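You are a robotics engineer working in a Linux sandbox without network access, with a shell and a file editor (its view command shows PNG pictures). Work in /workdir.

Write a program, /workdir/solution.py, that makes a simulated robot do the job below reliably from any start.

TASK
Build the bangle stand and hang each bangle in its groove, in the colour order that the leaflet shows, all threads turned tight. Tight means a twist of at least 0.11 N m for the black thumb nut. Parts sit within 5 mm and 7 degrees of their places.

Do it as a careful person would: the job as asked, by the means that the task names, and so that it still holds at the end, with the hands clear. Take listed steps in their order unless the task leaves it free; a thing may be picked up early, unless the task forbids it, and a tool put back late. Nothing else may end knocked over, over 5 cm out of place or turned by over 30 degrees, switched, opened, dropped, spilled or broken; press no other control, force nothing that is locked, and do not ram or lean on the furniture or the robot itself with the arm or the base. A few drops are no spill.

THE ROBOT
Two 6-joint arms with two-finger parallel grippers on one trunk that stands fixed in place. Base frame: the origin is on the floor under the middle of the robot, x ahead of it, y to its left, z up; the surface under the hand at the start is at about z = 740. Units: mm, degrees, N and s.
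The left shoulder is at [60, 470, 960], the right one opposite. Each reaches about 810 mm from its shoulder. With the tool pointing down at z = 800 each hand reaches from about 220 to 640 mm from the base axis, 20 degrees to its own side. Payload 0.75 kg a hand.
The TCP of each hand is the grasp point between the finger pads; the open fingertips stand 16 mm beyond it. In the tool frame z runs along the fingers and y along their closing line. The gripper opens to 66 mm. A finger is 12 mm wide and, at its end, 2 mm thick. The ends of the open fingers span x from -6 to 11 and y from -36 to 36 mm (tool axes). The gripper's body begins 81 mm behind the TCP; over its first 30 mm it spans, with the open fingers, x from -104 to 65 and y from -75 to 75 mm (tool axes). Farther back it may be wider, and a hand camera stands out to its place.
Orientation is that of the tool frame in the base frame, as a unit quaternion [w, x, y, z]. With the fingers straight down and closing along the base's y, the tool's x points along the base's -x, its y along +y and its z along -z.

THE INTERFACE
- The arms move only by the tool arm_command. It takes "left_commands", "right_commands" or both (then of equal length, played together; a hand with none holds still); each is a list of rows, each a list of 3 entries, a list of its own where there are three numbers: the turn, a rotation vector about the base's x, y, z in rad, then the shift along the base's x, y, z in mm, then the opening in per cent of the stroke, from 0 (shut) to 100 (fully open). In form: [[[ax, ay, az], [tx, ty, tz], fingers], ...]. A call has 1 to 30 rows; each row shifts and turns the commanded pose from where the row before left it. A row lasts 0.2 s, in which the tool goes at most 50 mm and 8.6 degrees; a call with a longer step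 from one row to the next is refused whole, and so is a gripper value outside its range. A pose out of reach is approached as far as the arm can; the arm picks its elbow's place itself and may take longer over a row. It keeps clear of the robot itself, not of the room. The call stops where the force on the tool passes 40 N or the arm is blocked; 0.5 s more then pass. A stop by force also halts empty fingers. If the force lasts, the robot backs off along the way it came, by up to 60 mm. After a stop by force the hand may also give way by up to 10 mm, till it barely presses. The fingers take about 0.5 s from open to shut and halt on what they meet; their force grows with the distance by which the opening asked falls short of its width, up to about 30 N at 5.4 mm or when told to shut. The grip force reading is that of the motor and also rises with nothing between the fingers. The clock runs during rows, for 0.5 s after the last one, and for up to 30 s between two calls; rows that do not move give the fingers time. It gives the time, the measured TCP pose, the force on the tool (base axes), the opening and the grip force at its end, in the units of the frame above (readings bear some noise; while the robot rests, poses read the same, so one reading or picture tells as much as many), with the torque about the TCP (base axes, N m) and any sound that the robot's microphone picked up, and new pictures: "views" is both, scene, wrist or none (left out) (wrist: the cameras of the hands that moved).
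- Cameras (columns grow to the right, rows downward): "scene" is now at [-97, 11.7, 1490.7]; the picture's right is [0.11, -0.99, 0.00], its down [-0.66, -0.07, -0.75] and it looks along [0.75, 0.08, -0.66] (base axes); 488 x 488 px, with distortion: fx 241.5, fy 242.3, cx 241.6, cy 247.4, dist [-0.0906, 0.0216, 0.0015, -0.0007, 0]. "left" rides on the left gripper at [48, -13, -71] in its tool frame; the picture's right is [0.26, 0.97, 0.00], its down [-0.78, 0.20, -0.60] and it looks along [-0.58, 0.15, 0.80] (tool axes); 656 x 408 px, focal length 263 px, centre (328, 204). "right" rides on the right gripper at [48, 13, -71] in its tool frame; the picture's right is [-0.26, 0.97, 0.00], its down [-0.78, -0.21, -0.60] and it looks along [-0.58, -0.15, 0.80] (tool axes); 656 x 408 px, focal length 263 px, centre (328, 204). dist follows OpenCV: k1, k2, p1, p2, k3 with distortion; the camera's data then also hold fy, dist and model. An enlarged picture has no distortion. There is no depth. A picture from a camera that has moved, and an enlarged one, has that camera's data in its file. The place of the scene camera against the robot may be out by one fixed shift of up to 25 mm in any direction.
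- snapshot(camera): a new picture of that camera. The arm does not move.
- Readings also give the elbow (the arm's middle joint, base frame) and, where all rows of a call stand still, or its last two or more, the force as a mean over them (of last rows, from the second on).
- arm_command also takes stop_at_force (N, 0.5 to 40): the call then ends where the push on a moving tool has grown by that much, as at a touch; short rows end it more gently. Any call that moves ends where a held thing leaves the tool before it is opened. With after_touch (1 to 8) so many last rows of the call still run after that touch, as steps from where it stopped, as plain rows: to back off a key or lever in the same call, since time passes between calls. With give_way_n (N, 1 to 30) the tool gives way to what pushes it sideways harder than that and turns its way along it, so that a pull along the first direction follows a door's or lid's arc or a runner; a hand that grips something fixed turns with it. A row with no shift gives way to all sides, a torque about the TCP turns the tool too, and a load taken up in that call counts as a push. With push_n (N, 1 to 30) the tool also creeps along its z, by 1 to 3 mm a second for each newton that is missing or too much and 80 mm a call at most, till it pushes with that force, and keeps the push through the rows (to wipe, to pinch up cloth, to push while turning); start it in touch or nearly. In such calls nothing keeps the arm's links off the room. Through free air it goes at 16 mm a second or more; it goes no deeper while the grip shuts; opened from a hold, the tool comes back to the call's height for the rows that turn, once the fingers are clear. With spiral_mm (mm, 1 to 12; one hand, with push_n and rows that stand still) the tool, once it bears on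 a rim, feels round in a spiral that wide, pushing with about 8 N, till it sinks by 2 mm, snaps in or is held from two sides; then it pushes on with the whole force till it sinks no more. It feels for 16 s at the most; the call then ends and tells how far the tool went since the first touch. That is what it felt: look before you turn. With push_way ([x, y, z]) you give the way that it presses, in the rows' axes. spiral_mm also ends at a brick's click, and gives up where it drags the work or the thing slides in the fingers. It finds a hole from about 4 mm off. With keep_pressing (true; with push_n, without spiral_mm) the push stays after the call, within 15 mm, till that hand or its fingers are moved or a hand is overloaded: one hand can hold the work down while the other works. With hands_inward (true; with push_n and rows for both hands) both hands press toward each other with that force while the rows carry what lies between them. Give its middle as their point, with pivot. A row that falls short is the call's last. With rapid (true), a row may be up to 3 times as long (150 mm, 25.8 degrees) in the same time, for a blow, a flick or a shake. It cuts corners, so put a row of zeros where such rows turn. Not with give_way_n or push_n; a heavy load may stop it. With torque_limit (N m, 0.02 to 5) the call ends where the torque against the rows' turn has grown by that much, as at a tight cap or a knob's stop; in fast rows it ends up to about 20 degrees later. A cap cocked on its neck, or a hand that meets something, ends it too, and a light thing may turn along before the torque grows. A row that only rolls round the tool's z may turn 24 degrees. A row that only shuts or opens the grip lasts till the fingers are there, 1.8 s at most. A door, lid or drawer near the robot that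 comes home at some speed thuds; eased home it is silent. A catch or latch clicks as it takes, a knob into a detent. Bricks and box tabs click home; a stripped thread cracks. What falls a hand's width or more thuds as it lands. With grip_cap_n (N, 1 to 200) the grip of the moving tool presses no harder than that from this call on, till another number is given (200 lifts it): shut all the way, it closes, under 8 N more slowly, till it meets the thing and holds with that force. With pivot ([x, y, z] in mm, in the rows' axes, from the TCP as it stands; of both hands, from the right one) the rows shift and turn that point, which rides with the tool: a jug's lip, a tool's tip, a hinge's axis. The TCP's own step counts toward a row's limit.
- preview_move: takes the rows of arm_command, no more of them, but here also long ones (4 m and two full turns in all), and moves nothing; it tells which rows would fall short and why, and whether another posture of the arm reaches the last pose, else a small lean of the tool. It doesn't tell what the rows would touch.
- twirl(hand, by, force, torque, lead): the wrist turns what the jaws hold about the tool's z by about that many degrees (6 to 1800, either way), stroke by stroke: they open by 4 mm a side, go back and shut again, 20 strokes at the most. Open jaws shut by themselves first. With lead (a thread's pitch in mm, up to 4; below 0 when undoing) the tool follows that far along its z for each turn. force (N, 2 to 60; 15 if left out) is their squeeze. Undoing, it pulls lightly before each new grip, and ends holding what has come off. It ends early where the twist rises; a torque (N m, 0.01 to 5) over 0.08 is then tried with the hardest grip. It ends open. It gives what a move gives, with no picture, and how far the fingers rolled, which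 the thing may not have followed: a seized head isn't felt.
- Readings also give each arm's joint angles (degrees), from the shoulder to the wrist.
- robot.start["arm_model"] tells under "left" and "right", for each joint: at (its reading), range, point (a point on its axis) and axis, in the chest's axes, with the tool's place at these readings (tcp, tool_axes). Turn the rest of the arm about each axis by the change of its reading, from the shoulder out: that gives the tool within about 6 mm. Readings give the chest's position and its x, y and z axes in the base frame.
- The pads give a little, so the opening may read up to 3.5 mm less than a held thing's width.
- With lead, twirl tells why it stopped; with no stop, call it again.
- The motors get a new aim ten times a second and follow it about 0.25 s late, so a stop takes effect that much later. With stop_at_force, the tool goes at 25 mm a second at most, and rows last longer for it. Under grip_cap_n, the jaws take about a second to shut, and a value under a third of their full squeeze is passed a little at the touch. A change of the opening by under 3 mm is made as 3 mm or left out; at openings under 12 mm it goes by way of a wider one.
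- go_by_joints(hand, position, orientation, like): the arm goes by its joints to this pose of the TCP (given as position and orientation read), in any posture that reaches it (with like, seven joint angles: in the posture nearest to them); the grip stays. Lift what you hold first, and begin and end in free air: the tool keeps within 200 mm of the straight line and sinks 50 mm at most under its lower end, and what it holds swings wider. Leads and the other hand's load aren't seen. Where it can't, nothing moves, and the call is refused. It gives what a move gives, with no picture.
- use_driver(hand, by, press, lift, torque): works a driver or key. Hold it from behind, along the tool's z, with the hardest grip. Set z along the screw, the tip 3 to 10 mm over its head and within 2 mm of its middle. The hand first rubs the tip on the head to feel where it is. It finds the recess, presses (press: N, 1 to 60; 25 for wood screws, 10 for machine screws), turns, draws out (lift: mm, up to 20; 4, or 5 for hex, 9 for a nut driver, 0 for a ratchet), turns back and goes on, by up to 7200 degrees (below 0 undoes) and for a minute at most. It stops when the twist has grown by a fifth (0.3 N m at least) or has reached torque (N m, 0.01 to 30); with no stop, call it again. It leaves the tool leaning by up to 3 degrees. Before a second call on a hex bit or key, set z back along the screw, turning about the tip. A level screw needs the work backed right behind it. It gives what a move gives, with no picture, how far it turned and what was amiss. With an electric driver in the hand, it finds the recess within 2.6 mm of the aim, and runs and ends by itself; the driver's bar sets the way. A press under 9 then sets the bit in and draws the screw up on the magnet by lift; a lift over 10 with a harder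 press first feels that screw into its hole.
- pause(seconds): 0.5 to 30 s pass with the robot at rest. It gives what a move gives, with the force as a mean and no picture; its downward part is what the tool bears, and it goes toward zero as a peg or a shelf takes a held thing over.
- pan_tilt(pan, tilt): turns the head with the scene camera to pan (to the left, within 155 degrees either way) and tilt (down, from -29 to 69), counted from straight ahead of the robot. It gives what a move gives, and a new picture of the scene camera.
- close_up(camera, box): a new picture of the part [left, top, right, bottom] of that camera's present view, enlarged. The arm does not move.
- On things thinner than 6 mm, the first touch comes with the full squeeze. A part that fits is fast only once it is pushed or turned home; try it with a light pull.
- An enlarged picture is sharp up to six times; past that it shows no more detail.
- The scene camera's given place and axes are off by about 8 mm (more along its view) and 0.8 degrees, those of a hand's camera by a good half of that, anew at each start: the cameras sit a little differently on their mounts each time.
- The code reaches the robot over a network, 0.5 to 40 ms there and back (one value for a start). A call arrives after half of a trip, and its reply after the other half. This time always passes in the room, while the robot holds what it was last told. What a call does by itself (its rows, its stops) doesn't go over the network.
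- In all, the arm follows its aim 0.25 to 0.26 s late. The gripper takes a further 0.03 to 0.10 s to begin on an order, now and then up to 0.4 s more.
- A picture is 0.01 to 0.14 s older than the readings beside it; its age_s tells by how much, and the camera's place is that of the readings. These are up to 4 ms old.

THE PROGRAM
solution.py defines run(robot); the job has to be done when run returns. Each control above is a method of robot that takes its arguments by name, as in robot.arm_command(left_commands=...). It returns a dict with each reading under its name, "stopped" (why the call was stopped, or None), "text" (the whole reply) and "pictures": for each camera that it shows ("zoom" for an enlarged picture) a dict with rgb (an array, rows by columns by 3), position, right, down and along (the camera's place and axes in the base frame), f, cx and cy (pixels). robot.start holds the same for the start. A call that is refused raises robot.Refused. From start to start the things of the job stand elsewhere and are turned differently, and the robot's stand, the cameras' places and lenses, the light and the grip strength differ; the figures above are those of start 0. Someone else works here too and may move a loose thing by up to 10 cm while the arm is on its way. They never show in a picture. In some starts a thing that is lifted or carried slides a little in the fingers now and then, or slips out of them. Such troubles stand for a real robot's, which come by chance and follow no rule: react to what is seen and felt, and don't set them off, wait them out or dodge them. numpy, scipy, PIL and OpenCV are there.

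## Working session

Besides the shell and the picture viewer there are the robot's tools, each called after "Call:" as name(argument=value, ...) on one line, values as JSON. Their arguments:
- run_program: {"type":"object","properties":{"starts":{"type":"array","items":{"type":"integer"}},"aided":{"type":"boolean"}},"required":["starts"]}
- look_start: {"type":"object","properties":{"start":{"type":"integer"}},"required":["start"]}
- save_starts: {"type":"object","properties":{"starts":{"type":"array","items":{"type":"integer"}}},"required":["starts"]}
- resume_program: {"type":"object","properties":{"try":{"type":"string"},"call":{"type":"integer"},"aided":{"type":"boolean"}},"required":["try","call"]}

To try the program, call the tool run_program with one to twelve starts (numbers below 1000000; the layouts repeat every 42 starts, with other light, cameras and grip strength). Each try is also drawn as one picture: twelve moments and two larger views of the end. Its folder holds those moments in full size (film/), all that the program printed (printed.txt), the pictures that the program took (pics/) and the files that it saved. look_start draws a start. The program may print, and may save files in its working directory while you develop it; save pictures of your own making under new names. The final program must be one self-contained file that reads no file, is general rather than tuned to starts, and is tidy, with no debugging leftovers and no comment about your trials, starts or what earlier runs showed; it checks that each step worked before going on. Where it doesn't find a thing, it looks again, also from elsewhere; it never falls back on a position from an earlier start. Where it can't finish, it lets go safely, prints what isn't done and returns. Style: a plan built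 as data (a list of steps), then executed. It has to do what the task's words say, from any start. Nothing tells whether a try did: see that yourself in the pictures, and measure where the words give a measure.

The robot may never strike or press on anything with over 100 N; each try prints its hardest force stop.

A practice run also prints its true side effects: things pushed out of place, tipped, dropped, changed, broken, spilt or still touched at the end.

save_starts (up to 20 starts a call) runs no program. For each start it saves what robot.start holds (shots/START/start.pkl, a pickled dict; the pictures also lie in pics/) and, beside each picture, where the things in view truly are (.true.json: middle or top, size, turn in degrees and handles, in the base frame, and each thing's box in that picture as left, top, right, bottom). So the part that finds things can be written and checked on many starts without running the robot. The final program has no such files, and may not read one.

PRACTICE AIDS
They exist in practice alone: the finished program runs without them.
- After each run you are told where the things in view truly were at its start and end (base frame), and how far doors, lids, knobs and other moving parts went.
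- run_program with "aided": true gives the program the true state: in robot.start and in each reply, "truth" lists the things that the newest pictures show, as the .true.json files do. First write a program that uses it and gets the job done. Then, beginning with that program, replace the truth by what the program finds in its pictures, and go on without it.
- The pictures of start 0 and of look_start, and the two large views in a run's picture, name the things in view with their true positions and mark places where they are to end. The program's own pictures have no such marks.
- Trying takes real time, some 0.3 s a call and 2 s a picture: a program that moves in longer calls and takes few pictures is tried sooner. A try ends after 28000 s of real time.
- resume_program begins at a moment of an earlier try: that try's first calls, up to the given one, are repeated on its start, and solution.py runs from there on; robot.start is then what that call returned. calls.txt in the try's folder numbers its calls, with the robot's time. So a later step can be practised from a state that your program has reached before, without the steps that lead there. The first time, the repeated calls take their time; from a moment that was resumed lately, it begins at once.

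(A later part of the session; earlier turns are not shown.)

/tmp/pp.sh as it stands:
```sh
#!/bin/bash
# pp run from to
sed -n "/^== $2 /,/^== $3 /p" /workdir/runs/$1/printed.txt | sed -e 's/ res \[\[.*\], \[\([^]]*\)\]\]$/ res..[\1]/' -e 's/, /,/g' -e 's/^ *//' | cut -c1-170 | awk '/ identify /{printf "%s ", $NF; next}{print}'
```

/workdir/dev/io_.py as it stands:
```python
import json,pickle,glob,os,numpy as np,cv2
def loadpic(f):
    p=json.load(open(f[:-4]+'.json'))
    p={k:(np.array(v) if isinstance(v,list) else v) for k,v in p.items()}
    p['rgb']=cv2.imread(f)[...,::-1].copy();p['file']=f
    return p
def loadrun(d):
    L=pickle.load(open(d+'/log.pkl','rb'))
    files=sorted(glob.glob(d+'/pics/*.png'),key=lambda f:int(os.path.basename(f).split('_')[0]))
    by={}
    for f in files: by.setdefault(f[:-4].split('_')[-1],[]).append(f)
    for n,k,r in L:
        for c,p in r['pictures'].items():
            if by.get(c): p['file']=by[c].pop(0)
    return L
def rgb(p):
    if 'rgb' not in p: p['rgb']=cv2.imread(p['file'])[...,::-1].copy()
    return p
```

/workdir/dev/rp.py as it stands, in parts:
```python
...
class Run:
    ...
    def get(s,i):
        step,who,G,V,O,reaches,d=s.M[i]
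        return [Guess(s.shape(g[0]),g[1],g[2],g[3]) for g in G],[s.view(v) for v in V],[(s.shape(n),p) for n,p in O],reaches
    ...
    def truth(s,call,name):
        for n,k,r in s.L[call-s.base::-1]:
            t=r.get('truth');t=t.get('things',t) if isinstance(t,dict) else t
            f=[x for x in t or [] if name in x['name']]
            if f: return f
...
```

Call:
run_program(starts=[135,130,168,134], aided=true)

```text
start 135: the program ran to its end; ended at 845 s after 1168 calls; force stops 4, the hardest at 46 N; side effects: none; picture: runs/030_start135/film.png
truly, at the start (base frame, mm): bangle stand foot middle [504.0, 9.0, 752.0], turned -88.0 degrees; price sign middle [593.0, -349.0, 772.0], turned -92.0 degrees; short post middle [601.0, 245.0, 801.0], turned -100.0 degrees; long velvet roll middle [418.0, 348.0, 764.0], turned -100.0 degrees; red bangle middle [504.0, -283.0, 777.0], turned -92.0 degrees; orange bangle middle [415.0, -196.0, 777.0], turned -92.0 degrees; yellow bangle middle [409.0, -364.0, 777.0], turned -92.0 degrees; green bangle middle [503.0, -325.0, 777.0], turned -92.0 degrees; middling post middle [625.0, 379.0, 826.0], turned -100.0 degrees; long velvet roll middle [479.0, 336.0, 764.0], turned -100.0 degrees; teal bangle middle [412.0, -280.0, 777.0], turned -92.0 degrees; blue bangle middle [507.0, -199.0, 777.0], turned -92.0 degrees; purple bangle middle [501.0, -367.0, 777.0], turned -92.0 degrees; pink bangle middle [414.0, -238.0, 777.0], turned -92.0 degrees; tall post middle [613.0, 312.0, 851.0], turned -100.0 degrees; short velvet roll middle [513.0, 240.0, 764.0], turned 82.0 degrees
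truly, at the end (base frame, mm): bangle stand foot middle [448.0, 88.0, 752.0], turned 18.0 degrees; price sign middle [481.0, -12.0, 777.0], turned 18.0 degrees; long velvet roll middle [439.0, 159.0, 838.0], turned -157.0 degrees; red bangle middle [504.0, -283.0, 777.0], turned -92.0 degrees; orange bangle middle [415.0, -196.0, 777.0], turned -92.0 degrees; yellow bangle middle [409.0, -364.0, 777.0], turned -92.0 degrees; green bangle middle [503.0, -325.0, 777.0], turned -92.0 degrees; long velvet roll middle [443.0, 102.0, 870.0], turned -163.0 degrees; teal bangle middle [412.0, -280.0, 777.0], turned -92.0 degrees; blue bangle middle [507.0, -199.0, 777.0], turned -92.0 degrees; purple bangle middle [501.0, -367.0, 777.0], turned -92.0 degrees; pink bangle middle [414.0, -238.0, 777.0], turned -92.0 degrees; tall post middle [418.0, 180.0, 847.0], turned -162.0 degrees; short velvet roll middle [503.0, 268.0, 764.0], turned 103.0 degrees; white bangle middle [411.0, -322.0, 777.0], turned -92.0 degrees; black bangle middle [506.0, -241.0, 777.0], turned -92.0 degrees
find nut [665.9, 130.0, 740.0] False
  1129   identify nut [568.9, -217.0, 754.8] 0.85
  1130   identify nut [529.9, -280.0, 751.0] 0.0
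  1130 find nut [665.9, -130.0, 740.0] False
  1132   identify nut [482.9, 324.0, 754.8] 0.78
  1133   identify nut [502.9, 251.0, 754.8] 1.0
  1133 find nut [415.9, 390.0, 740.0] False
  1135   identify nut [662.9, 520.0, 754.8] 0.47
  1136   identify nut [617.9, 526.0, 754.8] 0.51
  1137   identify nut [647.9, 498.0, 754.8] 0.43
  1138   identify nut [676.9, 499.0, 754.8] 0.47
  1138 find nut [665.9, 390.0, 740.0] False
  1140   identify nut [491.9, -287.0, 754.8] 0.67
  1141   identify nut [559.9, -335.0, 754.8] 0.0
  1142   identify nut [265.9, -338.0, 754.8] 0.67
  1143   identify nut [417.9, -316.0, 754.8] 0.0
  1143 find nut [415.9, -390.0, 740.0] False
  1145   identify nut [815.9, -354.0, 754.8] 0.0
  1146   identify nut [558.9, -333.0, 754.8] 0.0
  1147   identify nut [530.9, -324.0, 751.0] 0.0
  1147 find nut [665.9, -390.0, 740.0] False
  1148 travel left [383.3, 178.5, 1054.8] tilt 1 q [43, 18, 68, -2, 97, 0] off [-3.3, 0.4, -3.4]
  1150   identify nut [499.9, 248.0, 754.8] 0.73
  1151   identify nut [366.9, 77.0, 754.8] 0.83
  1152   identify nut [503.9, 235.0, 751.0] 0.83
  1152 find nut [415.9, 130.0, 740.0] False
  1153 travel left [290.0, 440.0, 1060.0] tilt 0 q [10, -23, 112, -2, 91, 10] off [-0.6, -0.1, 2.1]
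  1154 travel right [396.8, -166.2, 987.2] tilt 1 q [42, 20, 78, 0, 84, 3] off [-0.6, 1.0, -0.0]
  1156   identify nut [282.9, -70.0, 754.8] 0.61
  1157   identify nut [416.9, -202.0, 754.8] 0.97
  1158   identify nut [507.9, -204.0, 754.8] 0.86
  1158 find nut [415.9, -130.0, 740.0] False
  1159 travel right [290.0, -430.0, 1060.0] tilt 0 q [11, -25, 115, 0, 90, 15] off [-0.4, 0.5, -0.7]
  1160 travel left [566.6, 200.5, 959.0] tilt 19 q [29, 34, 62, -2, 67, 0] off [-0.2, 1.4, -1.7]
  1162   identify nut [607.9, 226.0, 754.8] 0.83
  1162 find nut [665.9, 130.0, 740.0] False
  1163 travel left [290.0, 440.0, 1060.0] tilt 0 q [10, -22, 113, -2, 91, 9] off [1.1, 1.5, 0.4]
  1164 travel right [566.8, -200.8, 959.0] tilt 19 q [28, 31, 66, 0, 64, 3] off [1.4, -1.5, 1.5]
  1166   identify nut [546.9, -5.0, 754.8] 0.0
  1167   identify nut [804.9, -79.0, 754.8] 0.0
  1167 find nut [665.9, -130.0, 740.0] False
  1168 travel right [290.0, -430.0, 1060.0] tilt 0 q [10, -25, 115, 0, 90, 14] off [0.3, -2.1, -0.0]
Trying to put the middle nut in its place: the nut cannot be taken where it lies
GAVE UP
real 1885

start 130: the program ran to its end; ended at 683 s after 793 calls; force stops 1, the hardest at 40 N; side effects: bs nut0 on the floor; picture: runs/030_start130/film.png
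truly, at the start (base frame, mm): bangle stand foot middle [499.0, 81.0, 752.0], turned 75.0 degrees; price sign middle [585.0, -282.0, 772.0], turned -88.0 degrees; short post middle [561.0, 288.0, 801.0], turned -106.0 degrees; long velvet roll middle [365.0, 388.0, 764.0], turned -110.0 degrees; red bangle middle [492.0, -223.0, 777.0], turned -88.0 degrees; orange bangle middle [397.0, -143.0, 777.0], turned -88.0 degrees; yellow bangle middle [403.0, -311.0, 777.0], turned -88.0 degrees; green bangle middle [493.0, -265.0, 777.0], turned -88.0 degrees; middling post middle [597.0, 419.0, 826.0], turned -106.0 degrees; long velvet roll middle [599.0, 475.0, 760.0], turned 164.0 degrees; teal bangle middle [400.0, -227.0, 777.0], turned -88.0 degrees; blue bangle middle [489.0, -139.0, 777.0], turned -88.0 degrees; purple bangle middle [495.0, -307.0, 777.0], turned -88.0 degrees; pink bangle middle [398.0, -185.0, 777.0], turned -88.0 degrees; tall post middle [579.0, 353.0, 851.0], turned -106.0 degrees; short velvet roll middle [468.0, 322.0, 764.0], turned 92.0 degrees
truly, at the end (base frame, mm): bangle stand foot middle [466.0, 105.0, 752.0], turned 25.0 degrees; price sign middle [511.0, 9.0, 777.0], turned 25.0 degrees; long velvet roll middle [465.0, 6.0, 780.0], turned 68.0 degrees; red bangle middle [489.0, -223.0, 778.0], turned -88.0 degrees; orange bangle middle [393.0, -142.0, 777.0], turned -88.0 degrees; yellow bangle middle [398.0, -310.0, 777.0], turned -88.0 degrees; green bangle middle [491.0, -265.0, 778.0], turned -88.0 degrees; middling post middle [460.0, 119.0, 822.0], turned -156.0 degrees; long velvet roll middle [460.0, 119.0, 870.0], turned -158.0 degrees; teal bangle middle [395.0, -226.0, 777.0], turned -88.0 degrees; blue bangle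 middle [487.0, -139.0, 778.0], turned -88.0 degrees; purple bangle middle [490.0, -307.0, 777.0], turned -88.0 degrees; pink bangle middle [394.0, -184.0, 777.0], turned -88.0 degrees; tall post middle [427.0, 191.0, 847.0], turned 115.0 degrees; short velvet roll middle [427.0, 191.0, 920.0], turned -157.0 degrees; white bangle middle [397.0, -268.0, 777.0], turned -88.0 degrees
fy nut [525.7, 203.0, 751.0] 0.0
   758 find nut [675.7, 130.0, 740.0] False
   760   identify nut [413.7, -270.0, 754.8] 0.0
   761   identify nut [423.7, 7.0, 754.8] 0.57
   762   identify nut [441.7, -115.0, 754.8] 0.59
   763   identify nut [275.7, -47.0, 751.0] 0.95
   763 find nut [425.7, -130.0, 740.0] False
   765   identify nut [792.7, -271.0, 754.8] 0.0
   766   identify nut [798.7, -225.0, 754.8] 0.0
   767   identify nut [794.7, -213.0, 754.8] 0.0
   767 find nut [675.7, -130.0, 740.0] False
   769   identify nut [275.7, 473.0, 751.0] 0.86
   769 find nut [425.7, 390.0, 740.0] False
   771   identify nut [661.7, 261.0, 754.8] 0.0
   772   identify nut [659.7, 539.0, 754.8] 0.56
   773   identify nut [671.7, 537.0, 754.8] 0.54
   773 find nut [675.7, 390.0, 740.0] False
   775   identify nut [413.7, -271.0, 754.8] 0.0
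   776   identify nut [553.7, -274.0, 754.8] 0.0
   776 find nut [425.7, -390.0, 740.0] False
   778   identify nut [801.7, -383.0, 754.8] 0.0
   779   identify nut [789.7, -272.0, 754.8] 0.0
   780   identify nut [786.7, -315.0, 754.8] 0.0
   780 find nut [675.7, -390.0, 740.0] False
   781 travel left [392.2, 177.9, 1054.8] tilt 1 q [41, 16, 70, 3, 97, 2] off [-2.0, -0.9, -1.3]
   782 find nut [425.7, 130.0, 740.0] False
   783 travel left [290.0, 440.0, 1060.0] tilt 0 q [6, -24, 114, 3, 92, 10] off [4.3, 1.0, 2.6]
   784 travel left [575.4, 199.1, 959.0] tilt 19 q [27, 33, 63, 4, 67, 2] off [-1.0, 0.1, 1.9]
   785 find nut [675.7, 130.0, 740.0] False
   786 travel left [290.0, 440.0, 1060.0] tilt 0 q [6, -24, 114, 3, 91, 10] off [2.5, 1.2, -0.9]
   787 travel right [407.2, -166.5, 987.2] tilt 1 q [42, 19, 78, 0, 84, -5] off [-1.8, -3.7, 0.7]
   789   identify nut [501.7, -199.0, 754.8] 1.19
   790   identify nut [293.7, -68.0, 754.8] 0.79
   791   identify nut [407.7, -161.0, 754.8] 1.15
   792   identify nut [410.7, -203.0, 754.8] 1.03
   792 find nut [425.7, -130.0, 740.0] ([500.1, -196.9, 758.7], [-0.0, 1.0, -0.0])
Trying to turn the top nut tight: the nut cannot be taken where it lies
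GAVE UP
   793 travel right [290.0, -430.0, 1060.0] tilt 0 q [13, -27, 116, 0, 90, 11] off [-0.8, 3.8, -0.4]
== 15 put the middle nut in its place (call 793, sim 683, real 1422, cpu 112)
Trying to put the middle nut in its place: the nut cannot be taken where it lies
Trying to put the middle nut in its place: the nut cannot be taken where it lies
Trying to put the middle nut in its place: the nut cannot be taken where it lies
GAVE UP
real 1454

start 168: the program ran to its end; ended at 301 s after 418 calls; force stops 0; side effects: bs post1 is still touched; picture: runs/030_start168/film.png
truly, at the start (base frame, mm): bangle stand foot middle [459.0, 92.0, 752.0], turned -87.0 degrees; price sign middle [526.0, -270.0, 772.0], turned -80.0 degrees; short post middle [528.0, 290.0, 801.0], turned -102.0 degrees; long velvet roll middle [319.0, 356.0, 764.0], turned 91.0 degrees; red bangle middle [426.0, -224.0, 777.0], turned -80.0 degrees; orange bangle middle [321.0, -156.0, 777.0], turned -80.0 degrees; yellow bangle middle [349.0, -322.0, 777.0], turned -80.0 degrees; green bangle middle [433.0, -265.0, 777.0], turned -80.0 degrees; middling post middle [556.0, 423.0, 826.0], turned -102.0 degrees; long velvet roll middle [409.0, 385.0, 764.0], turned -102.0 degrees; teal bangle middle [335.0, -239.0, 777.0], turned -80.0 degrees; blue bangle middle [412.0, -141.0, 777.0], turned -80.0 degrees; purple bangle middle [440.0, -307.0, 777.0], turned -80.0 degrees; pink bangle middle [328.0, -198.0, 777.0], turned -80.0 degrees; tall post middle [542.0, 356.0, 851.0], turned -102.0 degrees; short velvet roll middle [481.0, 319.0, 764.0], turned -108.0 degrees
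truly, at the end (base frame, mm): bangle stand foot middle [351.0, 44.0, 752.0], turned -18.0 degrees; price sign middle [318.0, -56.0, 777.0], turned -18.0 degrees; short post middle [331.0, -18.0, 797.0], turned 72.0 degrees; long velvet roll middle [319.0, 356.0, 764.0], turned 91.0 degrees; red bangle middle [425.0, -224.0, 777.0], turned -81.0 degrees; orange bangle middle [321.0, -156.0, 777.0], turned -81.0 degrees; yellow bangle middle [348.0, -322.0, 777.0], turned -81.0 degrees; green bangle middle [432.0, -266.0, 778.0], turned -81.0 degrees; middling post middle [358.0, 55.0, 840.0], turned -108.0 degrees; long velvet roll middle [409.0, 385.0, 764.0], turned -102.0 degrees; teal bangle middle [334.0, -239.0, 777.0], turned -81.0 degrees; blue bangle middle [412.0, -141.0, 777.0], turned -81.0 degrees; purple bangle middle [439.0, -307.0, 778.0], turned -81.0 degrees; pink bangle middle [328.0, -198.0, 777.0], turned -81.0 degrees; tall post middle [542.0, 356.0, 851.0], turned -102.0 degrees; short velvet roll middle [481.0, 319.0, 764.0], turned -108.0 degrees
-> [-1.0, 0.4, -0.1] 0.6 n 3 
   326 measure [(0.68, 165), (0.64, 228)] chg [2.0, 0.4] at [-0.1, -0.7, 20.0] [0.1, 0.1, -0.1] drift [0.5, 0.6, 1.1] par [0.1, 0.0]
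   332 settle [0.4, -1.2, 0.5] -> [-0.2, 0.1, -0.3] 0.5 n 6 
   336 settle [-0.2, 0.1, 6.2] -> [0.9, -0.8, 2.7] 0.5 n 4 NO
   340 measure [(0.72, 170), (0.65, 233)] chg [3.1, 0.3] at [0.8, 0.6, 17.3] [0.2, -0.0, 0.0] drift [0.5, 0.6, 1.7] par [0.3, 0.0]
   346 settle [-0.0, 1.8, -2.2] -> [0.4, -0.7, -0.5] 0.4 n 6 NO
   350 settle [0.4, -0.7, 6.0] -> [1.2, -1.2, 2.3] 1.2 n 4 NO
   352 settle [-1.0, 0.6, 1.1] -> [-0.4, 0.4, 1.4] 0.5 n 1 
   355 measure [(0.71, 180), (0.64, 230)] chg [1.4, 0.2] at [0.3, 0.1, 21.0] [-0.4, 0.1, -0.2] drift [0.4, 0.6, 1.2] par [0.1, 0.1]
   361 settle [0.8, 0.0, 1.5] -> [0.5, 0.2, 0.2] 0.5 n 6 NO
   365 settle [0.5, 0.2, 6.7] -> [1.3, -1.4, 1.9] 0.5 n 4 NO
   370 measure [(0.69, 161), (0.64, 223)] chg [3.0, 1.4] at [-3.0, -0.8, 10.2] [0.2, -0.0, 0.4] drift [0.5, 0.5, 1.2] par [0.2, 0.1]
   375 measure [(0.73, 166), (0.65, 224)] chg [4.1, 2.1] at [-2.5, -1.1, 10.7] [-0.3, -2.5, 0.4] drift [1.1, 0.6, 1.4] par [0.2, 0.0]
   380 measure [(0.75, 163), (0.63, 217)] chg [4.6, 2.4] at [-3.7, -1.3, 11.2] [-0.4, 0.0, 0.0] drift [1.7, 0.4, 0.9] par [0.1, 0.1]
   385 measure [(0.73, 166), (0.63, 214)] chg [2.7, 1.5] at [-4.1, -2.5, 10.2] [0.4, -0.2, -0.2] drift [0.4, 0.5, 1.1] par [0.1, 0.0]
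   390 measure [(0.69, 157), (0.66, 227)] chg [2.2, 1.3] at [-4.6, -4.0, 10.2] [-3.4, 0.2, 0.2] drift [0.6, 0.5, 1.2] par [0.1, 0.1]
Trying to put the middling post in its place: the middling post does not go home
   393 measure [(0.78, 152), (0.66, 228)] chg [0.3, 0.2] at [-4.5, -4.2, 10.4] [-3.6, 0.2, 0.0] drift [0.9, 0.5, 1.3] par [0.0, 0.0]
   398 measure [(0.74, 161), (0.64, 221)] chg [0.9, 0.1] at [-4.8, -3.5, 11.3] [-0.6, 1.2, 0.4] drift [1.4, 0.6, 1.3] par [0.1, 0.1]
   403 measure [(0.73, 158), (0.64, 218)] chg [1.4, 0.6] at [-4.3, -3.3, 10.3] [-0.1, -0.8, 0.2] drift [1.3, 0.6, 1.3] par [0.2, 0.0]
   408 measure [(0.75, 168), (0.65, 223)] chg [1.7, 1.0] at [-5.1, -4.0, 10.9] [-1.6, 1.3, 0.5] drift [1.2, 0.4, 1.2] par [0.1, 0.0]
   413 measure [(0.72, 161), (0.64, 218)] chg [1.4, 0.5] at [-4.9, -3.6, 10.2] [0.6, 0.8, -0.0] drift [0.7, 0.4, 1.2] par [0.1, 0.0]
   418 measure [(0.78, 169), (0.66, 228)] chg [1.9, 1.1] at [-4.8, -4.6, 9.2] [-3.4, 0.5, 0.5] drift [1.2, 0.5, 1.2] par [0.2, 0.1]
Trying to put the middling post in its place: the middling post does not go home
GAVE UP
real 586

start 134: the program ran to its end; ended at 562 s after 624 calls; force stops 1, the hardest at 40 N; side effects: none; picture: runs/030_start134/film.png
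truly, at the start (base frame, mm): bangle stand foot middle [472.0, 61.0, 752.0], turned -85.0 degrees; price sign middle [563.0, -262.0, 772.0], turned -88.0 degrees; short post middle [545.0, 298.0, 801.0], turned -93.0 degrees; long velvet roll middle [339.0, 473.0, 764.0], turned -100.0 degrees; red bangle middle [469.0, -204.0, 777.0], turned -88.0 degrees; orange bangle middle [374.0, -123.0, 777.0], turned -88.0 degrees; yellow bangle middle [380.0, -291.0, 777.0], turned -88.0 degrees; green bangle middle [471.0, -246.0, 777.0], turned -88.0 degrees; middling post middle [552.0, 434.0, 826.0], turned -93.0 degrees; long velvet roll middle [373.0, 255.0, 761.0], turned -179.0 degrees; teal bangle middle [377.0, -207.0, 777.0], turned -88.0 degrees; blue bangle middle [466.0, -120.0, 777.0], turned -88.0 degrees; purple bangle middle [472.0, -288.0, 777.0], turned -88.0 degrees; pink bangle middle [375.0, -165.0, 777.0], turned -88.0 degrees; tall post middle [549.0, 366.0, 851.0], turned -93.0 degrees; short velvet roll middle [485.0, 423.0, 764.0], turned -110.0 degrees
truly, at the end (base frame, mm): bangle stand foot middle [406.0, 120.0, 752.0], turned 25.0 degrees; price sign middle [450.0, 25.0, 777.0], turned 25.0 degrees; short post middle [344.0, 238.0, 766.0], turned -78.0 degrees; long velvet roll middle [247.0, 147.0, 760.0], turned -170.0 degrees; red bangle middle [469.0, -204.0, 777.0], turned -88.0 degrees; orange bangle middle [374.0, -123.0, 777.0], turned -88.0 degrees; yellow bangle middle [380.0, -291.0, 777.0], turned -88.0 degrees; green bangle middle [471.0, -246.0, 777.0], turned -88.0 degrees; middling post middle [400.0, 133.0, 822.0], turned -65.0 degrees; long velvet roll middle [400.0, 133.0, 870.0], turned 27.0 degrees; teal bangle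 middle [377.0, -207.0, 777.0], turned -88.0 degrees; blue bangle middle [466.0, -120.0, 777.0], turned -88.0 degrees; purple bangle middle [472.0, -288.0, 777.0], turned -88.0 degrees; pink bangle middle [375.0, -165.0, 777.0], turned -88.0 degrees; tall post middle [366.0, 206.0, 847.0], turned -65.0 degrees; short velvet roll middle [366.0, 206.0, 920.0], turned -156.0 degrees
 1.8, -0.7]
   590 measure [(0.77, 66), (0.1, 27), (0.83, 370)] chg [3.1, 1.9] at [0.8, 1.2, 29.0] [1.9, -1.7, -0.0] drift [1.1, 0.7, 1.4] par [0.1, 0.4]
   592 settle [1.2, -0.6, 3.5] -> [0.8, -0.1, -0.9] 0.4 n 1 
   595 measure [(0.72, 53), (0.14, 34), (0.81, 347)] chg [1.3, 0.7] at [0.8, -1.2, 13.8] [0.2, -1.0, -0.0] drift [0.9, 0.3, 1.1] par [0.5, 1.7]
   599 settle [0.6, 1.3, 0.3] -> [0.0, -0.1, 0.0] 0.9 n 4 
   600 settle [-0.7, 0.3, 6.5] -> [-0.0, 0.2, 1.1] 1.5 n 1 
   605 measure [(0.74, 46), (0.19, 36), (0.83, 331)] chg [0.3, 0.1] at [3.5, 0.8, 2.2] [0.5, -1.0, 0.0] drift [1.0, 0.2, 1.1] par [0.4, 1.4]
   610 measure [(0.01, 2), (0.15, 24), (0.84, 374)] chg [1.8, 0.1] at [-0.3, -1.3, 7.2] [-0.0, 0.0, 0.0] drift [1.2, 0.3, 1.3] par [0.4, 1.5]
   611 travel left [306.4, 284.7, 1059.9] tilt 19 q [40, -15, 108, -2, 70, -7] off [0.8, -0.6, 1.9]
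Trying to turn the top nut tight: the nut is not in its place
   613 travel left [290.0, 440.0, 1060.0] tilt 0 q [15, -18, 109, -2, 92, 9] off [0.4, -1.3, 1.3]
   614 travel right [290.0, -430.0, 1060.0] tilt 0 q [6, -23, 113, -2, 92, 4] off [-0.1, 0.2, 0.8]
   617   identify nut [285.7, 255.2, 754.8] 1.45
   617 find nut [333.7, 245.2, 949.3] ([290.0, 259.1, 749.1], [0.0, -0.0, 1.0])
   618 travel right [330.2, -112.4, 1036.3] tilt 44 q [40, -6, 113, 34, 43, -58] off [1.4, -1.8, -3.1]
   620 sight right True 0.73 121 chg [0.2, 0.1] res [[1.0, 0.6], [0.6, 0.3], [13.4, 2.0], [1.7, 0.4], [5.8, 1.3], [1.0, 0.2], [2.5, 0.4], [0.9, 0.1], [0.5, 0.1], [0.6, 0.1], [0.9, 0.2], [0.6, 0.1], [0.2, 0.1], [0.4, 0.1], [0.4, 0.1]]
Trying to turn the top nut tight: the left arm has no clear way to [287. 267. 806.]
GAVE UP
   621 travel right [290.0, -430.0, 1060.0] tilt 0 q [7, -23, 113, -2, 92, 5] off [-1.7, 1.7, 2.4]
== 15 put the middle nut in its place (call 621, sim 556, real 1143, cpu 68)
   622 travel right [330.2, -112.4, 1036.3] tilt 44 q [40, -6, 113, 35, 43, -58] off [1.7, -1.2, -2.2]
   624 sight right True 0.73 113 chg [0.1, 0.0] res [[1.0, 0.6], [0.6, 0.3], [13.4, 2.0], [1.7, 0.4], [5.8, 1.3], [1.0, 0.2], [2.5, 0.4], [0.9, 0.1], [0.5, 0.1], [0.6, 0.1], [1.0, 0.2], [0.7, 0.2], [0.2, 0.1], [0.4, 0.2], [0.4, 0.1], [0.1, 0.1]]
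Trying to put the middle nut in its place: the left arm has no clear way to [287. 267. 806.]
Trying to put the middle nut in its place: the left arm has no clear way to [287. 267. 806.]
Trying to put the middle nut in its place: the left arm has no clear way to [287. 267. 806.]
GAVE UP
real 1156
```

```bash
cd /workdir; cat /tmp/mkA.txt; for s in 135 130 168 134; do echo "#### $s"; grep -E "^==|Trying|GAVE|Traceback|Error" runs/030_start$s/printed.txt | sed -e 's/Trying to [^:]*: /   ! /' -e 's/put the //' -e 's/ in its place//' -e 's/, real.*//' | cut -c1-130 | awk 'NR>5'; done
```

```text
1 OK foot [359.  16.] 63 edge 230 t 798 cpu 66 calls 824 pics 427
     [turn the top nut tight] nut off centre by 4
Trying to put the low roll in its place: the right arm has no clear way to [435. -90. 896.]
Trying to put the low roll in its place: the right arm has no clear way to [435. -90. 896.]
Trying to put the low roll in its place: the right arm has no clear way to [435. -90. 896.]
Trying to put the low roll in its place: the right arm has no clear way to [435. -90. 896.]
Trying to put the low roll in its place: the right arm has no clear way to [435. -90. 896.]
2 BAD put low roll 16 foot [ 373. -119.] -158 edge 230 t 174 cpu 19 calls 238 pics 136
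3 OK foot [382.  39.] 80 edge 280 t 825 cpu 73 calls 856 pics 443
     [turn the top nut tight] nut off centre by -4
     [turn the top nut tight] nut off centre by -5
5 OK foot [325.  34.] 83 edge 230 t 803 cpu 67 calls 823 pics 430
Trying to put the top nut in its place: the nut lies otherwise than it seemed
Trying to put the low nut in its place: the nut lies otherwise than it seemed
8 OK foot [349.  62.] 74 edge 230 t 842 cpu 68 calls 844 pics 435
Trying to put the top nut in its place: the top nut sits 5.5 mm and 1.4 degrees from its place
10 OK foot [365. -50.] 87 edge 280 t 864 cpu 74 calls 939 pics 481
13 OK foot [336.  10.] 79 edge 230 t 809 cpu 67 calls 823 pics 427
     [put short post] short post off centre by 6
     [turn the middle nut tight] nut off centre by -4
16 OK foot [355.  59.] 67 edge 230 t 829 cpu 72 calls 860 pics 444
17 OK foot [380.  28.] 83 edge 280 t 838 cpu 81 calls 874 pics 453
Trying to put the middle nut in its place: the nut lies otherwise than it seemed
19 OK foot [338.  70.] 81 edge 230 t 845 cpu 81 calls 875 pics 450
Trying to put the short post in its place: the short post does not go home
20 OK foot [385.  16.] 81 edge 280 t 875 cpu 75 calls 944 pics 471
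#### 135
== 5 set the foot where both arms reach it (call 77, sim 61
== 6 sign (call 115, sim 87
== 7 short post (call 156, sim 121
== 8 middling post (call 199, sim 157
== 9 tall post (call 249, sim 194
== 10 low roll (call 302, sim 239
== 11 middle roll (call 371, sim 292
== 12 top roll (call 414, sim 326
== 13 top nut (call 483, sim 376
   ! the left arm was stopped: stopped in row 1 (left hand): the force on the tool passed its limit at 46 N (the readings are from
   ! the left arm was stopped: stopped in row 1 (left hand): the force on the tool passed its limit at 44 N (the readings are from
   ! the left arm was stopped: stopped in row 5 (left hand): the force on the tool passed its limit at 43 N (the readings are from
GAVE UP
== 14 turn the top nut tight (call 618, sim 490
   ! the left arm was stopped: stopped in row 6 (left hand): the force on the tool passed its limit at 43 N (the readings are from
   ! the nut is not
   ! the nut is not
GAVE UP
== 15 middle nut (call 799, sim 621
   ! the nut cannot be taken where it lies
   ! the nut cannot be taken where it lies
   ! the nut cannot be taken where it lies
GAVE UP
#### 130
== 5 set the foot where both arms reach it (call 75, sim 62
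== 6 sign (call 106, sim 85
== 7 short post (call 146, sim 118
== 8 middling post (call 184, sim 152
== 9 tall post (call 226, sim 187
== 10 low roll (call 266, sim 222
== 11 middle roll (call 316, sim 266
   ! the long roll lies otherwise than it seemed
== 12 top roll (call 373, sim 314
== 13 top nut (call 431, sim 358
   ! the nut is no longer where it was
   ! the left arm was stopped: stopped in row 1 (left hand): the force on the tool passed its limit at 40 N (the readings are from
   ! the nut is not
GAVE UP
== 14 turn the top nut tight (call 573, sim 491
   ! the nut is not
   ! the nut is not
   ! the nut cannot be taken where it lies
GAVE UP
== 15 middle nut (call 793, sim 683
   ! the nut cannot be taken where it lies
   ! the nut cannot be taken where it lies
   ! the nut cannot be taken where it lies
GAVE UP
#### 168
== 5 set the foot where both arms reach it (call 75, sim 62
== 6 sign (call 101, sim 85
== 7 short post (call 142, sim 118
== 8 middling post (call 179, sim 151
   ! the middling post does not go in
   ! the middling post does not go home
   ! the middling post does not go home
GAVE UP
#### 134
== 5 set the foot where both arms reach it (call 75, sim 63
== 6 sign (call 107, sim 88
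== 7 short post (call 162, sim 131
== 8 middling post (call 207, sim 170
== 9 tall post (call 243, sim 202
== 10 low roll (call 282, sim 233
== 11 middle roll (call 345, sim 281
== 12 top roll (call 400, sim 332
   ! the short roll is no longer where it was
== 13 top nut (call 454, sim 388
   ! the left arm was stopped: stopped in row 1 (left hand): the force on the tool passed its limit at 40 N (the readings are from
   ! the nut is not seen in the left hand
   ! the nut is not seen in the left hand
GAVE UP
== 14 turn the top nut tight (call 563, sim 482
   ! the nut is no longer where it was
   ! the nut is not
   ! the left arm has no clear way to [287. 267. 806.]
GAVE UP
== 15 middle nut (call 621, sim 556
   ! the left arm has no clear way to [287. 267. 806.]
   ! the left arm has no clear way to [287. 267. 806.]
   ! the left arm has no clear way to [287. 267. 806.]
GAVE UP
```

```bash
cd /workdir; /tmp/pp.sh 030_start135 13 14 | head -48
```

```text
== 13 put the top nut in its place (call 483,sim 376,real 731,cpu 37)
484 travel left [340.9,323.1,1036.3] tilt 44 q [6,-18,123,44,66,-86] off [1.2,-2.6,3.6]
486 sight left True 0.99 174 chg [0.1,0.0] res..[0.4,0.0]
487 travel right [497.7,-148.4,806.0] tilt 5 q [34,46,67,6,66,100] off [0.2,-2.0,3.9]
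1.74 488 sight_part [0.2,-0.8,-1.1] 1.9 0.89 49
492 settle [0.9,0.4,2.0] -> [-0.6,0.2,-0.4] 0.2 n 3 
496 settle [-0.9,-0.8,-3.1] -> [-1.6,-1.2,-1.7] 0.6 n 3 NO
497 grip 20.0
501 travel right [381.8,-30.1,890.0] tilt 4 q [55,40,63,-4,75,-121] off [0.8,-0.3,-0.9]
505 measure [(0.89,27),(0.17,2),(0.86,176)] chg [1.7,0.4] at [0.4,-1.0,32.8] [-0.5,-0.9,-0.0] drift [0.5,0.3,0.8] par [0.1,0.6]
507 settle [0.6,1.3,1.6] -> [-0.3,0.3,1.1] 0.3 n 1 
510 measure [(0.81,18),(0.58,7),(0.86,162)] chg [0.5,0.1] at [1.3,-1.4,15.9] [1.0,-0.0,-0.0] drift [0.8,0.3,0.5] par [0.2,0.9]
516 settle [1.4,1.1,2.4] -> [-1.0,-1.2,-1.6] 1.4 n 6 NO
520 settle [-1.0,-1.1,4.9] -> [0.4,0.2,2.1] 1.3 n 4 NO
523 settle [0.6,0.1,3.7] -> [0.1,0.5,1.8] 0.3 n 2 
526 measure [(0.72,19),(0.5,6),(0.84,161)] chg [0.6,0.4] at [0.5,-0.0,16.6] [0.1,-0.5,-0.0] drift [0.6,0.2,0.4] par [0.0,0.3]
531 settle [0.1,0.5,3.1] -> [0.0,-0.2,0.2] 0.3 n 5 
532 settle [-0.0,-0.1,6.7] -> [-0.1,0.3,1.0] 0.2 n 1 
537 measure [(0.9,20),(0.75,9),(0.85,141)] chg [0.2,0.1] at [0.6,0.2,5.9] [0.4,-0.1,-0.0] drift [0.4,0.1,0.4] par [0.1,0.4]
542 measure [(0.61,65),(0.75,9),(0.88,205)] chg [1.0,1.7] at [0.2,-0.2,5.2] [-1.4,-1.3,-0.0] drift [0.6,0.1,0.1] par [0.0,0.2]
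543 travel right [212.0,-158.2,1036.3] tilt 44 q [77,-24,130,-35,40,56] off [0.4,3.0,0.9]
545 sight right True 1.0 158 chg [0.2,0.1] res..[0.6,0.1]
546 travel left [367.9,-19.8,905.5] tilt 21 q [61,36,68,-12,57,23] off [0.7,-0.0,1.9]
547 sight_part [2.3,0.2,-0.0] 1.7 0.93 61
550 settle [-0.6,2.8,0.0] -> [0.9,0.1,0.8] 0.6 n 2 
553 settle [0.8,-1.4,1.7] -> [-0.3,-0.8,0.9] 0.3 n 2 
554 grip 20.2
557 travel left [417.6,126.9,989.8] tilt 20 q [53,23,73,-20,76,70] off [-4.3,-8.7,2.6]
561 measure [(0.65,46),(0.58,102),(0.08,39)] chg [1.5,1.1] at [-32.3,4.5,33.8] [-1.4,-3.1,-0.0] drift [0.7,0.2,1.2] par [0.1,5.4]
563 travel left [424.7,149.0,987.4] tilt 17 q [49,21,76,-16,75,73] off [-4.0,-8.4,6.0]
564 foot [403.4,35.7] 80.6 0.64 vs expected [6.1,2.6]
567 measure [(0.68,62),(0.23,52),(0.08,42)] chg [1.3,1.8] at [-14.1,2.1,36.1] [1.0,2.3,-0.0] drift [1.4,0.7,2.1] par [0.2,3.0]
Trying to put the top nut in its place: the left arm was stopped: stopped in row 1 (left hand): the force on the tool passed its limit at 46 N (the readings are from afte
572 foot [406.2,37.1] 81.9 0.09 vs expected [3.1,1.3]
573 travel left [424.7,155.1,988.0] tilt 18 q [49,21,76,-19,76,78] off [1.0,-1.7,6.8]
574 foot [431.7,63.1] 96.1 0.95 vs expected [36.4,14.2]
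577 measure [(0.43,46),(0.63,76),(0.11,54)] chg [0.8,1.6] at [-25.9,-7.0,36.8] [3.2,1.5,0.0] drift [2.1,0.5,0.4] par [0.2,1.5]
579 travel left [415.6,177.4,987.8] tilt 22 q [49,17,83,-24,75,87] off [3.4,-1.3,8.3]
580 foot [451.9,82.6] 108.1 0.71 vs expected [28.0,12.0]
583 measure [(0.36,34),(0.24,58),(0.09,35)] chg [1.3,0.7] at [-18.4,-0.7,39.1] [-0.1,0.5,0.0] drift [0.4,1.4,0.4] par [1.2,2.1]
587 measure [(0.32,41),(0.25,58),(0.09,38)] chg [1.2,0.1] at [-17.4,0.4,40.2] [14.0,10.9,0.0] drift [0.5,1.6,0.4] par [1.1,2.1]
588 foot [457.8,93.0] 112.9 0.85 vs expected [12.0,4.8]
589 travel left [409.5,196.8,986.4] tilt 40 q [56,14,93,-44,73,94] off [-0.6,-1.7,7.6]
590 foot [467.6,97.5] 118.0 0.05 vs expected [10.7,5.1]
593 measure [(0.45,18),(0.18,31),(0.09,30)] chg [1.3,0.9] at [-0.7,1.2,39.2] [0.9,1.4,0.0] drift [0.4,0.3,0.3] par [0.3,1.0]
597 settle [5.3,2.1,19.1] -> [7.5,1.2,18.0] 2.0 n 3 NO
600 measure [(0.35,20),(0.19,29),(0.09,30)] chg [3.7,0.2] at [-0.6,-6.0,31.2] [-1.3,1.3,-0.0] drift [1.7,0.3,0.9] par [0.4,1.4]
604 measure [(0.4,25),(0.19,28),(0.07,26)] chg [0.8,0.6] at [-1.6,-1.1,34.0] [-2.0,3.4,0.0] drift [0.6,0.4,0.7] par [0.3,1.0]
```

```bash
cd /workdir; /tmp/pp.sh 030_start135 12 13 | head -48; ls runs/030_start135/o04[2-9]* runs/030_start135/o05[0-7]*| xargs -n1 basename | tr '\n' ' '; cat /tmp/mont.py
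```

```text
== 12 put the top roll in its place (call 414,sim 326,real 630,cpu 32)
415 travel left [514.7,250.1,820.7] tilt 5 q [26,39,77,3,63,-75] off [0.4,-1.5,3.6]
1.68 416 sight_part [-1.7,-0.1,1.4] 0.7 0.86 137
418 settle [-0.9,-1.5,1.1] -> [0.7,-0.2,0.8] 0.7 n 1 
420 grip 31.0
423 travel left [418.8,126.9,998.5] tilt 5 q [46,27,64,-4,85,33] off [-0.8,-2.3,-2.1]
427 measure [(0.83,279),(0.86,281)] chg [1.5,1.2] at [-4.0,1.4,61.3] [-0.9,1.3,-0.9] drift [1.7,0.8,2.2] par [0.4,0.6]
429 settle [-2.0,-0.9,-1.1] -> [-0.1,0.7,-0.6] 0.7 n 1 
432 measure [(0.89,283),(0.82,263)] chg [0.4,0.3] at [1.2,0.3,46.5] [-0.0,-0.8,0.3] drift [1.4,0.8,2.2] par [0.3,0.1]
435 settle [0.0,1.4,1.0] -> [0.0,-0.2,-0.7] 0.7 n 3 
439 settle [0.0,-0.2,5.8] -> [-0.2,-0.5,3.1] 0.8 n 4 NO
442 settle [-0.7,-2.9,4.4] -> [0.8,-0.8,-0.0] 0.6 n 2 
445 measure [(0.89,281),(0.81,259)] chg [0.7,0.5] at [0.2,-1.1,46.8] [-0.6,-0.6,-0.1] drift [1.2,0.8,2.3] par [0.2,0.1]
451 settle [1.3,0.1,1.3] -> [-0.6,0.2,-0.8] 0.7 n 6 NO
453 settle [-0.6,0.2,5.7] -> [-0.1,0.4,0.6] 1.1 n 2 
455 settle [-2.3,-0.9,-0.4] -> [0.5,0.3,0.3] 0.5 n 1 
458 measure [(0.88,281),(0.8,207)] chg [0.6,0.1] at [-0.3,-0.1,33.6] [-0.5,-0.3,0.1] drift [1.5,0.7,2.1] par [0.1,0.1]
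464 settle [0.2,-0.3,2.1] -> [0.4,0.1,0.3] 0.6 n 6 
468 settle [0.4,0.1,6.8] -> [-0.2,0.4,1.0] 1.1 n 4 NO
473 measure [(0.89,268),(0.93,154)] chg [0.3,0.5] at [-0.3,0.2,2.8] [-0.6,-0.5,-0.2] drift [1.7,0.6,1.9] par [0.1,0.6]
478 measure [(0.91,273),(0.96,161)] chg [0.1,0.2] at [-0.0,-0.0,-0.3] [0.5,-1.2,0.1] drift [1.8,0.7,2.1] par [0.1,0.3]
483 measure [(0.95,484),(0.91,202)] chg [1.2,0.3] at [0.1,0.2,-0.7] [-0.1,0.2,-0.0] drift [1.8,0.7,1.9] par [0.1,0.3]
== 13 put the top nut in its place (call 483,sim 376,real 731,cpu 37)
o0427_top_roll.jpg o0432_top_roll.jpg o0445_top_roll.jpg o0458_top_roll.jpg o0473_top_roll.jpg o0478_top_roll.jpg o0483_top_roll.jpg o0488_take.jpg o0505_low_nut.jpg o0510_low_nut.jpg o0526_low_nut.jpg o0537_low_nut.jpg o0542_low_nut.jpg o0547_take.jpg o0561_top_nut.jpg o0567_top_nut.jpg o0577_top_nut.jpg import sys,cv2,numpy as np
out=sys.argv[1]; n=int(sys.argv[2]); sc=float(sys.argv[3]); fs=sys.argv[4:]
ims=[cv2.imread(f) for f in fs]
ims=[cv2.resize(i,None,fx=sc,fy=sc,interpolation=cv2.INTER_CUBIC if sc>1 else cv2.INTER_AREA) for i in ims]
H=max(i.shape[0] for i in ims);W=max(i.shape[1] for i in ims)
R=(len(ims)+n-1)//n
o=np.zeros((R*H,n*W,3),np.uint8)
for k,i in enumerate(ims):
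    cv2.putText(i,fs[k].split('/')[-1][:-4],(3,14),0,0.45,(0,255,255),1)
    o[k//n*H:k//n*H+i.shape[0],k%n*W:k%n*W+i.shape[1]]=i
cv2.imwrite(out,o)
```

```bash
cd /workdir/dev; python - <<'E'
from rp import *
R=Run('030_start135')
for c in (483,505,542,545,547,555,556,557,558,559,561):
    n,k,r=R.L[c];t=R.truth(c,'short velvet')[0];print(c,n,list(k)[:1],len(k.get('left_commands',[])),t['centre'],t['yaw'],t['tilt'],r.get('left_position'))
E
cd ../runs/030_start135; python /tmp/mont.py /tmp/m.jpg 1 0.9 o0505_low_nut.jpg o0542_low_nut.jpg o0561_top_nut.jpg
```

```text
483 close_up ['camera'] 0 [416.0, 121.0, 920.0] 168.0 0 None
505 close_up ['camera'] 0 [416.0, 121.0, 920.0] 168.0 0 None
542 close_up ['camera'] 0 [416.0, 121.0, 920.0] 168.0 0 None
545 close_up ['camera'] 0 [416.0, 121.0, 920.0] 168.0 0 None
547 close_up ['camera'] 0 [416.0, 121.0, 920.0] 168.0 0 None
555 arm_command ['left_commands'] 5 [416.0, 121.0, 920.0] 168.0 0 [380.5, -32.5, 896.5]
556 close_up ['camera'] 0 [416.0, 121.0, 920.0] 168.0 0 None
557 arm_command ['left_commands'] 13 [415.0, 134.0, 920.0] 168.0 4 [415.0, 113.1, 991.5]
558 close_up ['camera'] 0 [415.0, 134.0, 920.0] 168.0 4 None
559 close_up ['camera'] 0 [415.0, 134.0, 920.0] 168.0 4 None
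561 close_up ['camera'] 0 [415.0, 134.0, 920.0] 168.0 4 None
```

View /tmp/m.jpg

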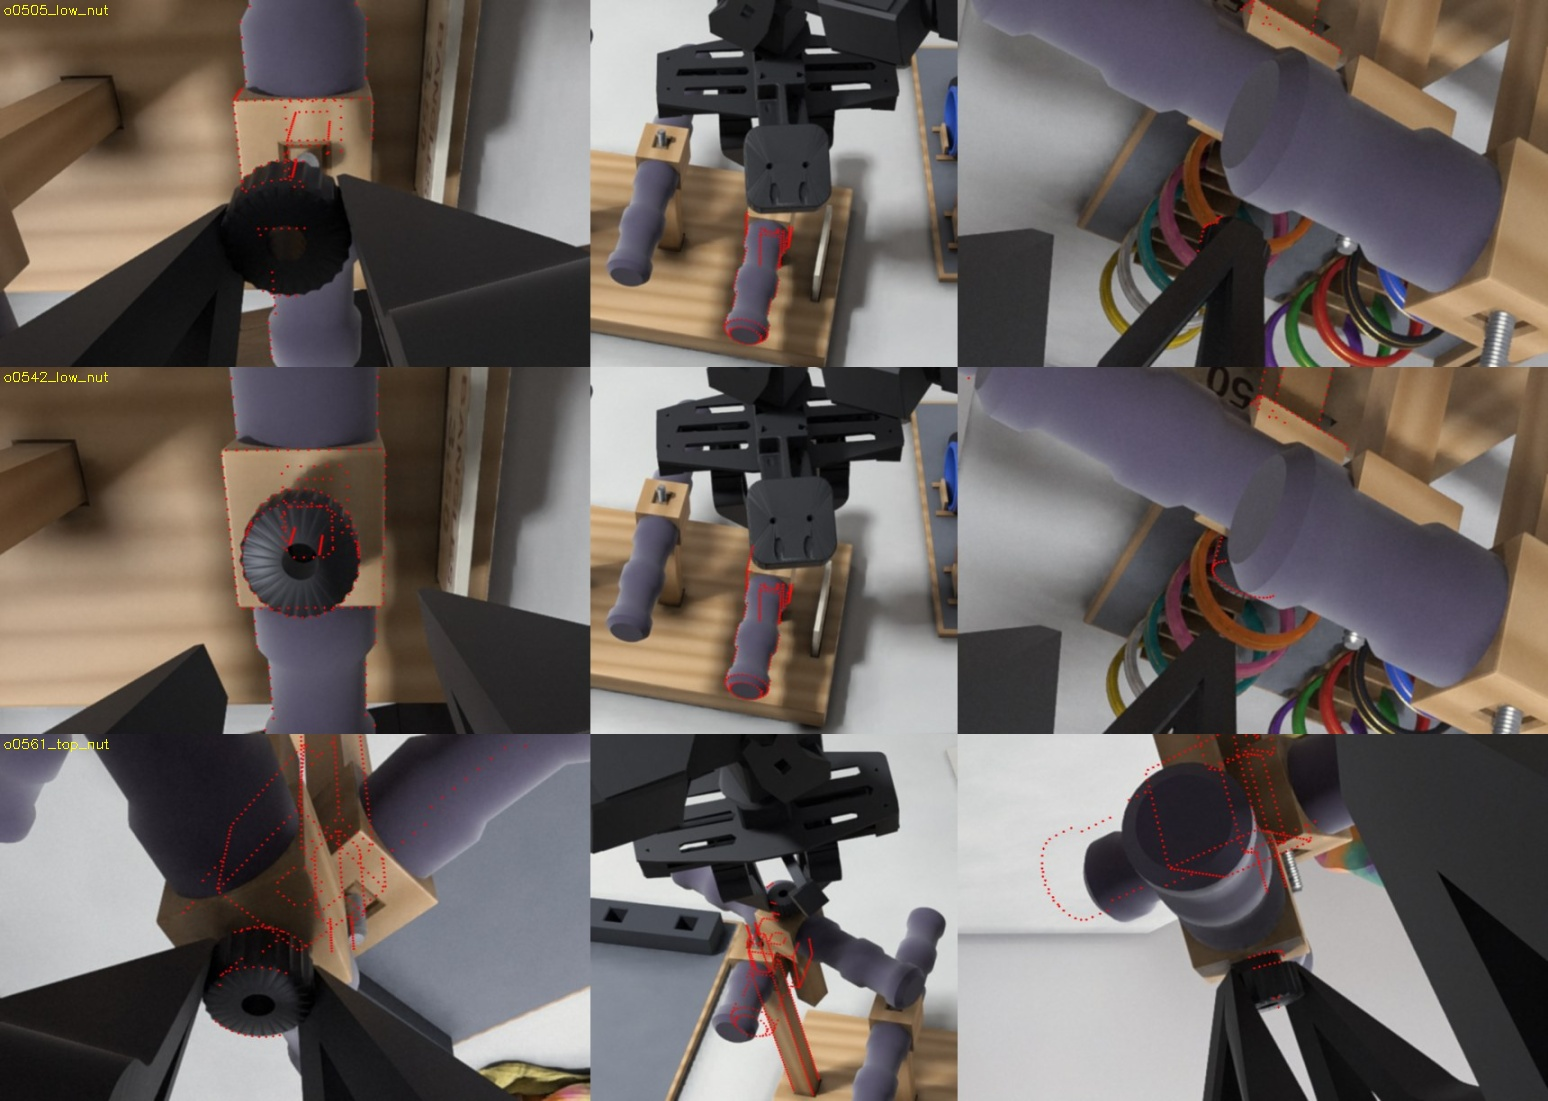

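```bash
cd /workdir; /tmp/pp.sh 030_start168 8 9 | head -42 | cut -c1-150; cd runs/030_start168; ls o0[12]* | tr '\n' ' '
```

```text
== 8 put the middling post in its place (call 179,sim 151,real 295,cpu 17)
180 travel left [568.8,457.4,899.5] tilt 21 q [-6,37,67,24,83,69] off [-0.3,1.3,3.0]
181 sight_part [0.3,0.9,0.7] 0.9 0.67 26
185 settle [-1.4,-0.6,3.3] -> [0.1,-0.1,-1.0] 0.9 n 3 
188 settle [1.7,-0.9,1.5] -> [-0.1,-1.1,-0.3] 0.1 n 2 
189 grip 14.8
192 travel left [361.0,77.4,891.4] tilt 20 q [45,28,86,24,59,108] off [1.1,-0.4,-1.7]
196 measure [(0.86,205),(0.97,340)] chg [1.2,0.5] at [1.1,-2.6,35.4] [-0.5,-0.2,-0.6] drift [0.9,1.0,5.5] par [0.9,0.0]
198 settle [1.4,0.6,1.2] -> [-0.2,-0.4,0.0] 0.4 n 1 
201 measure [(0.76,190),(0.76,260)] chg [2.9,0.7] at [-2.0,3.1,21.6] [1.0,0.3,0.3] drift [1.4,0.6,2.1] par [0.7,0.0]
205 settle [-3.6,-0.9,2.1] -> [0.3,0.2,-0.1] 0.4 n 4 
209 settle [0.3,0.2,6.4] -> [2.6,-2.4,6.1] 0.6 n 4 NO
213 settle [-0.7,2.3,-1.5] -> [-1.0,1.4,-0.1] 0.6 n 3 NO
216 measure [(0.72,166),(0.69,242)] chg [1.3,0.5] at [0.9,2.9,21.1] [0.3,-0.4,-0.5] drift [0.6,0.6,1.6] par [0.4,0.0]
219 settle [-2.5,1.8,1.6] -> [0.2,0.3,-0.0] 0.8 n 3 
223 settle [0.2,0.3,6.5] -> [2.5,-3.0,6.3] 0.9 n 4 NO
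227 measure [(0.68,168),(0.66,235)] chg [1.6,0.0] at [-0.3,-0.0,21.0] [0.2,-0.1,-0.1] drift [0.7,0.6,1.3] par [0.1,0.0]
233 settle [-0.4,-1.2,1.5] -> [1.2,-1.6,1.4] 0.4 n 6 NO
237 settle [1.2,-1.6,7.9] -> [1.1,-2.1,8.0] 0.9 n 4 NO
241 measure [(0.68,167),(0.68,236)] chg [0.6,0.2] at [1.2,-0.3,21.3] [0.5,-0.5,-0.1] drift [1.1,0.6,1.5] par [0.1,0.0]
247 settle [0.9,1.9,1.8] -> [0.3,-0.6,1.9] 1.0 n 6 NO
251 settle [0.3,-0.6,8.4] -> [0.8,-4.6,7.8] 1.6 n 4 NO
255 settle [-1.6,-0.1,-0.6] -> [-1.5,-0.1,-0.8] 0.2 n 3 NO
258 measure [(0.71,173),(0.67,238)] chg [1.4,0.7] at [-0.7,0.1,20.3] [-0.7,0.2,0.4] drift [1.3,0.6,1.8] par [0.1,0.0]
264 settle [0.5,-0.9,0.8] -> [0.4,-0.3,0.7] 1.2 n 6 NO
268 settle [0.4,-0.3,7.2] -> [2.5,-5.1,7.1] 0.4 n 4 NO
272 settle [-0.4,-2.0,-1.1] -> [0.4,1.2,-1.1] 0.7 n 3 NO
275 measure [(0.7,175),(0.68,238)] chg [1.2,0.3] at [0.7,0.2,18.9] [-0.0,-0.4,0.2] drift [1.6,0.5,2.0] par [0.1,0.0]
280 settle [-0.8,1.0,-0.6] -> [-0.0,0.3,-0.7] 0.5 n 5 
284 settle [-0.0,0.3,5.8] -> [0.7,-1.7,5.5] 1.0 n 4 NO
Trying to put the middling post in its place: the middling post does not go in
287 measure [(0.67,157),(0.64,227)] chg [2.8,1.4] at [0.1,0.4,18.1] [0.7,-0.9,0.8] drift [0.3,0.5,1.1] par [0.1,0.0]
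291 settle [-1.1,3.7,-2.8] -> [-2.5,0.8,-0.3] 0.4 n 3 NO
294 measure [(0.74,164),(0.63,223)] chg [1.5,0.6] at [-0.9,1.6,19.7] [-0.2,0.5,-0.0] drift [0.4,0.6,0.9] par [0.1,0.0]
300 settle [-1.8,-0.3,0.2] -> [-0.9,-0.3,0.1] 0.7 n 6 NO
304 settle [-0.9,-0.3,6.6] -> [2.6,-3.1,4.0] 1.1 n 4 NO
306 settle [0.3,1.5,-2.6] -> [0.1,-0.1,-1.9] 0.3 n 1 
309 measure [(0.64,160),(0.64,232)] chg [1.4,0.7] at [1.1,0.5,18.7] [0.5,-0.5,0.3] drift [0.4,0.6,1.0] par [0.0,0.0]
315 settle [-0.1,1.2,-0.8] -> [-0.1,-0.6,0.2] 0.8 n 6 NO
319 settle [-0.1,-0.6,6.7] -> [1.3,-1.8,3.4] 0.6 n 4 NO
323 settle [2.7,-1.3,2.2] -> [-1.0,0.4,-0.1] 0.6 n 3 
326 measure [(0.68,165),(0.64,228)] chg [2.0,0.4] at [-0.1,-0.7,20.0] [0.1,0.1,-0.1] drift [0.5,0.6,1.1] par [0.1,0.0]
o0106_take.jpg o0122_sign.jpg o0127_sign.jpg o0137_sign.jpg o0142_sign.jpg o0147_take.jpg o0158_short_post.jpg o0163_short_post.jpg o0174_short_post.jpg o0179_short_post.jpg o0181_take.jpg o0196_middling_post.jpg o0201_middling_post.jpg o0216_middling_post.jpg o0227_middling_post.jpg o0241_middling_post.jpg o0258_middling_post.jpg o0275_middling_post.jpg o0287_middling_post.jpg o0294_middling_post.jpg 
```

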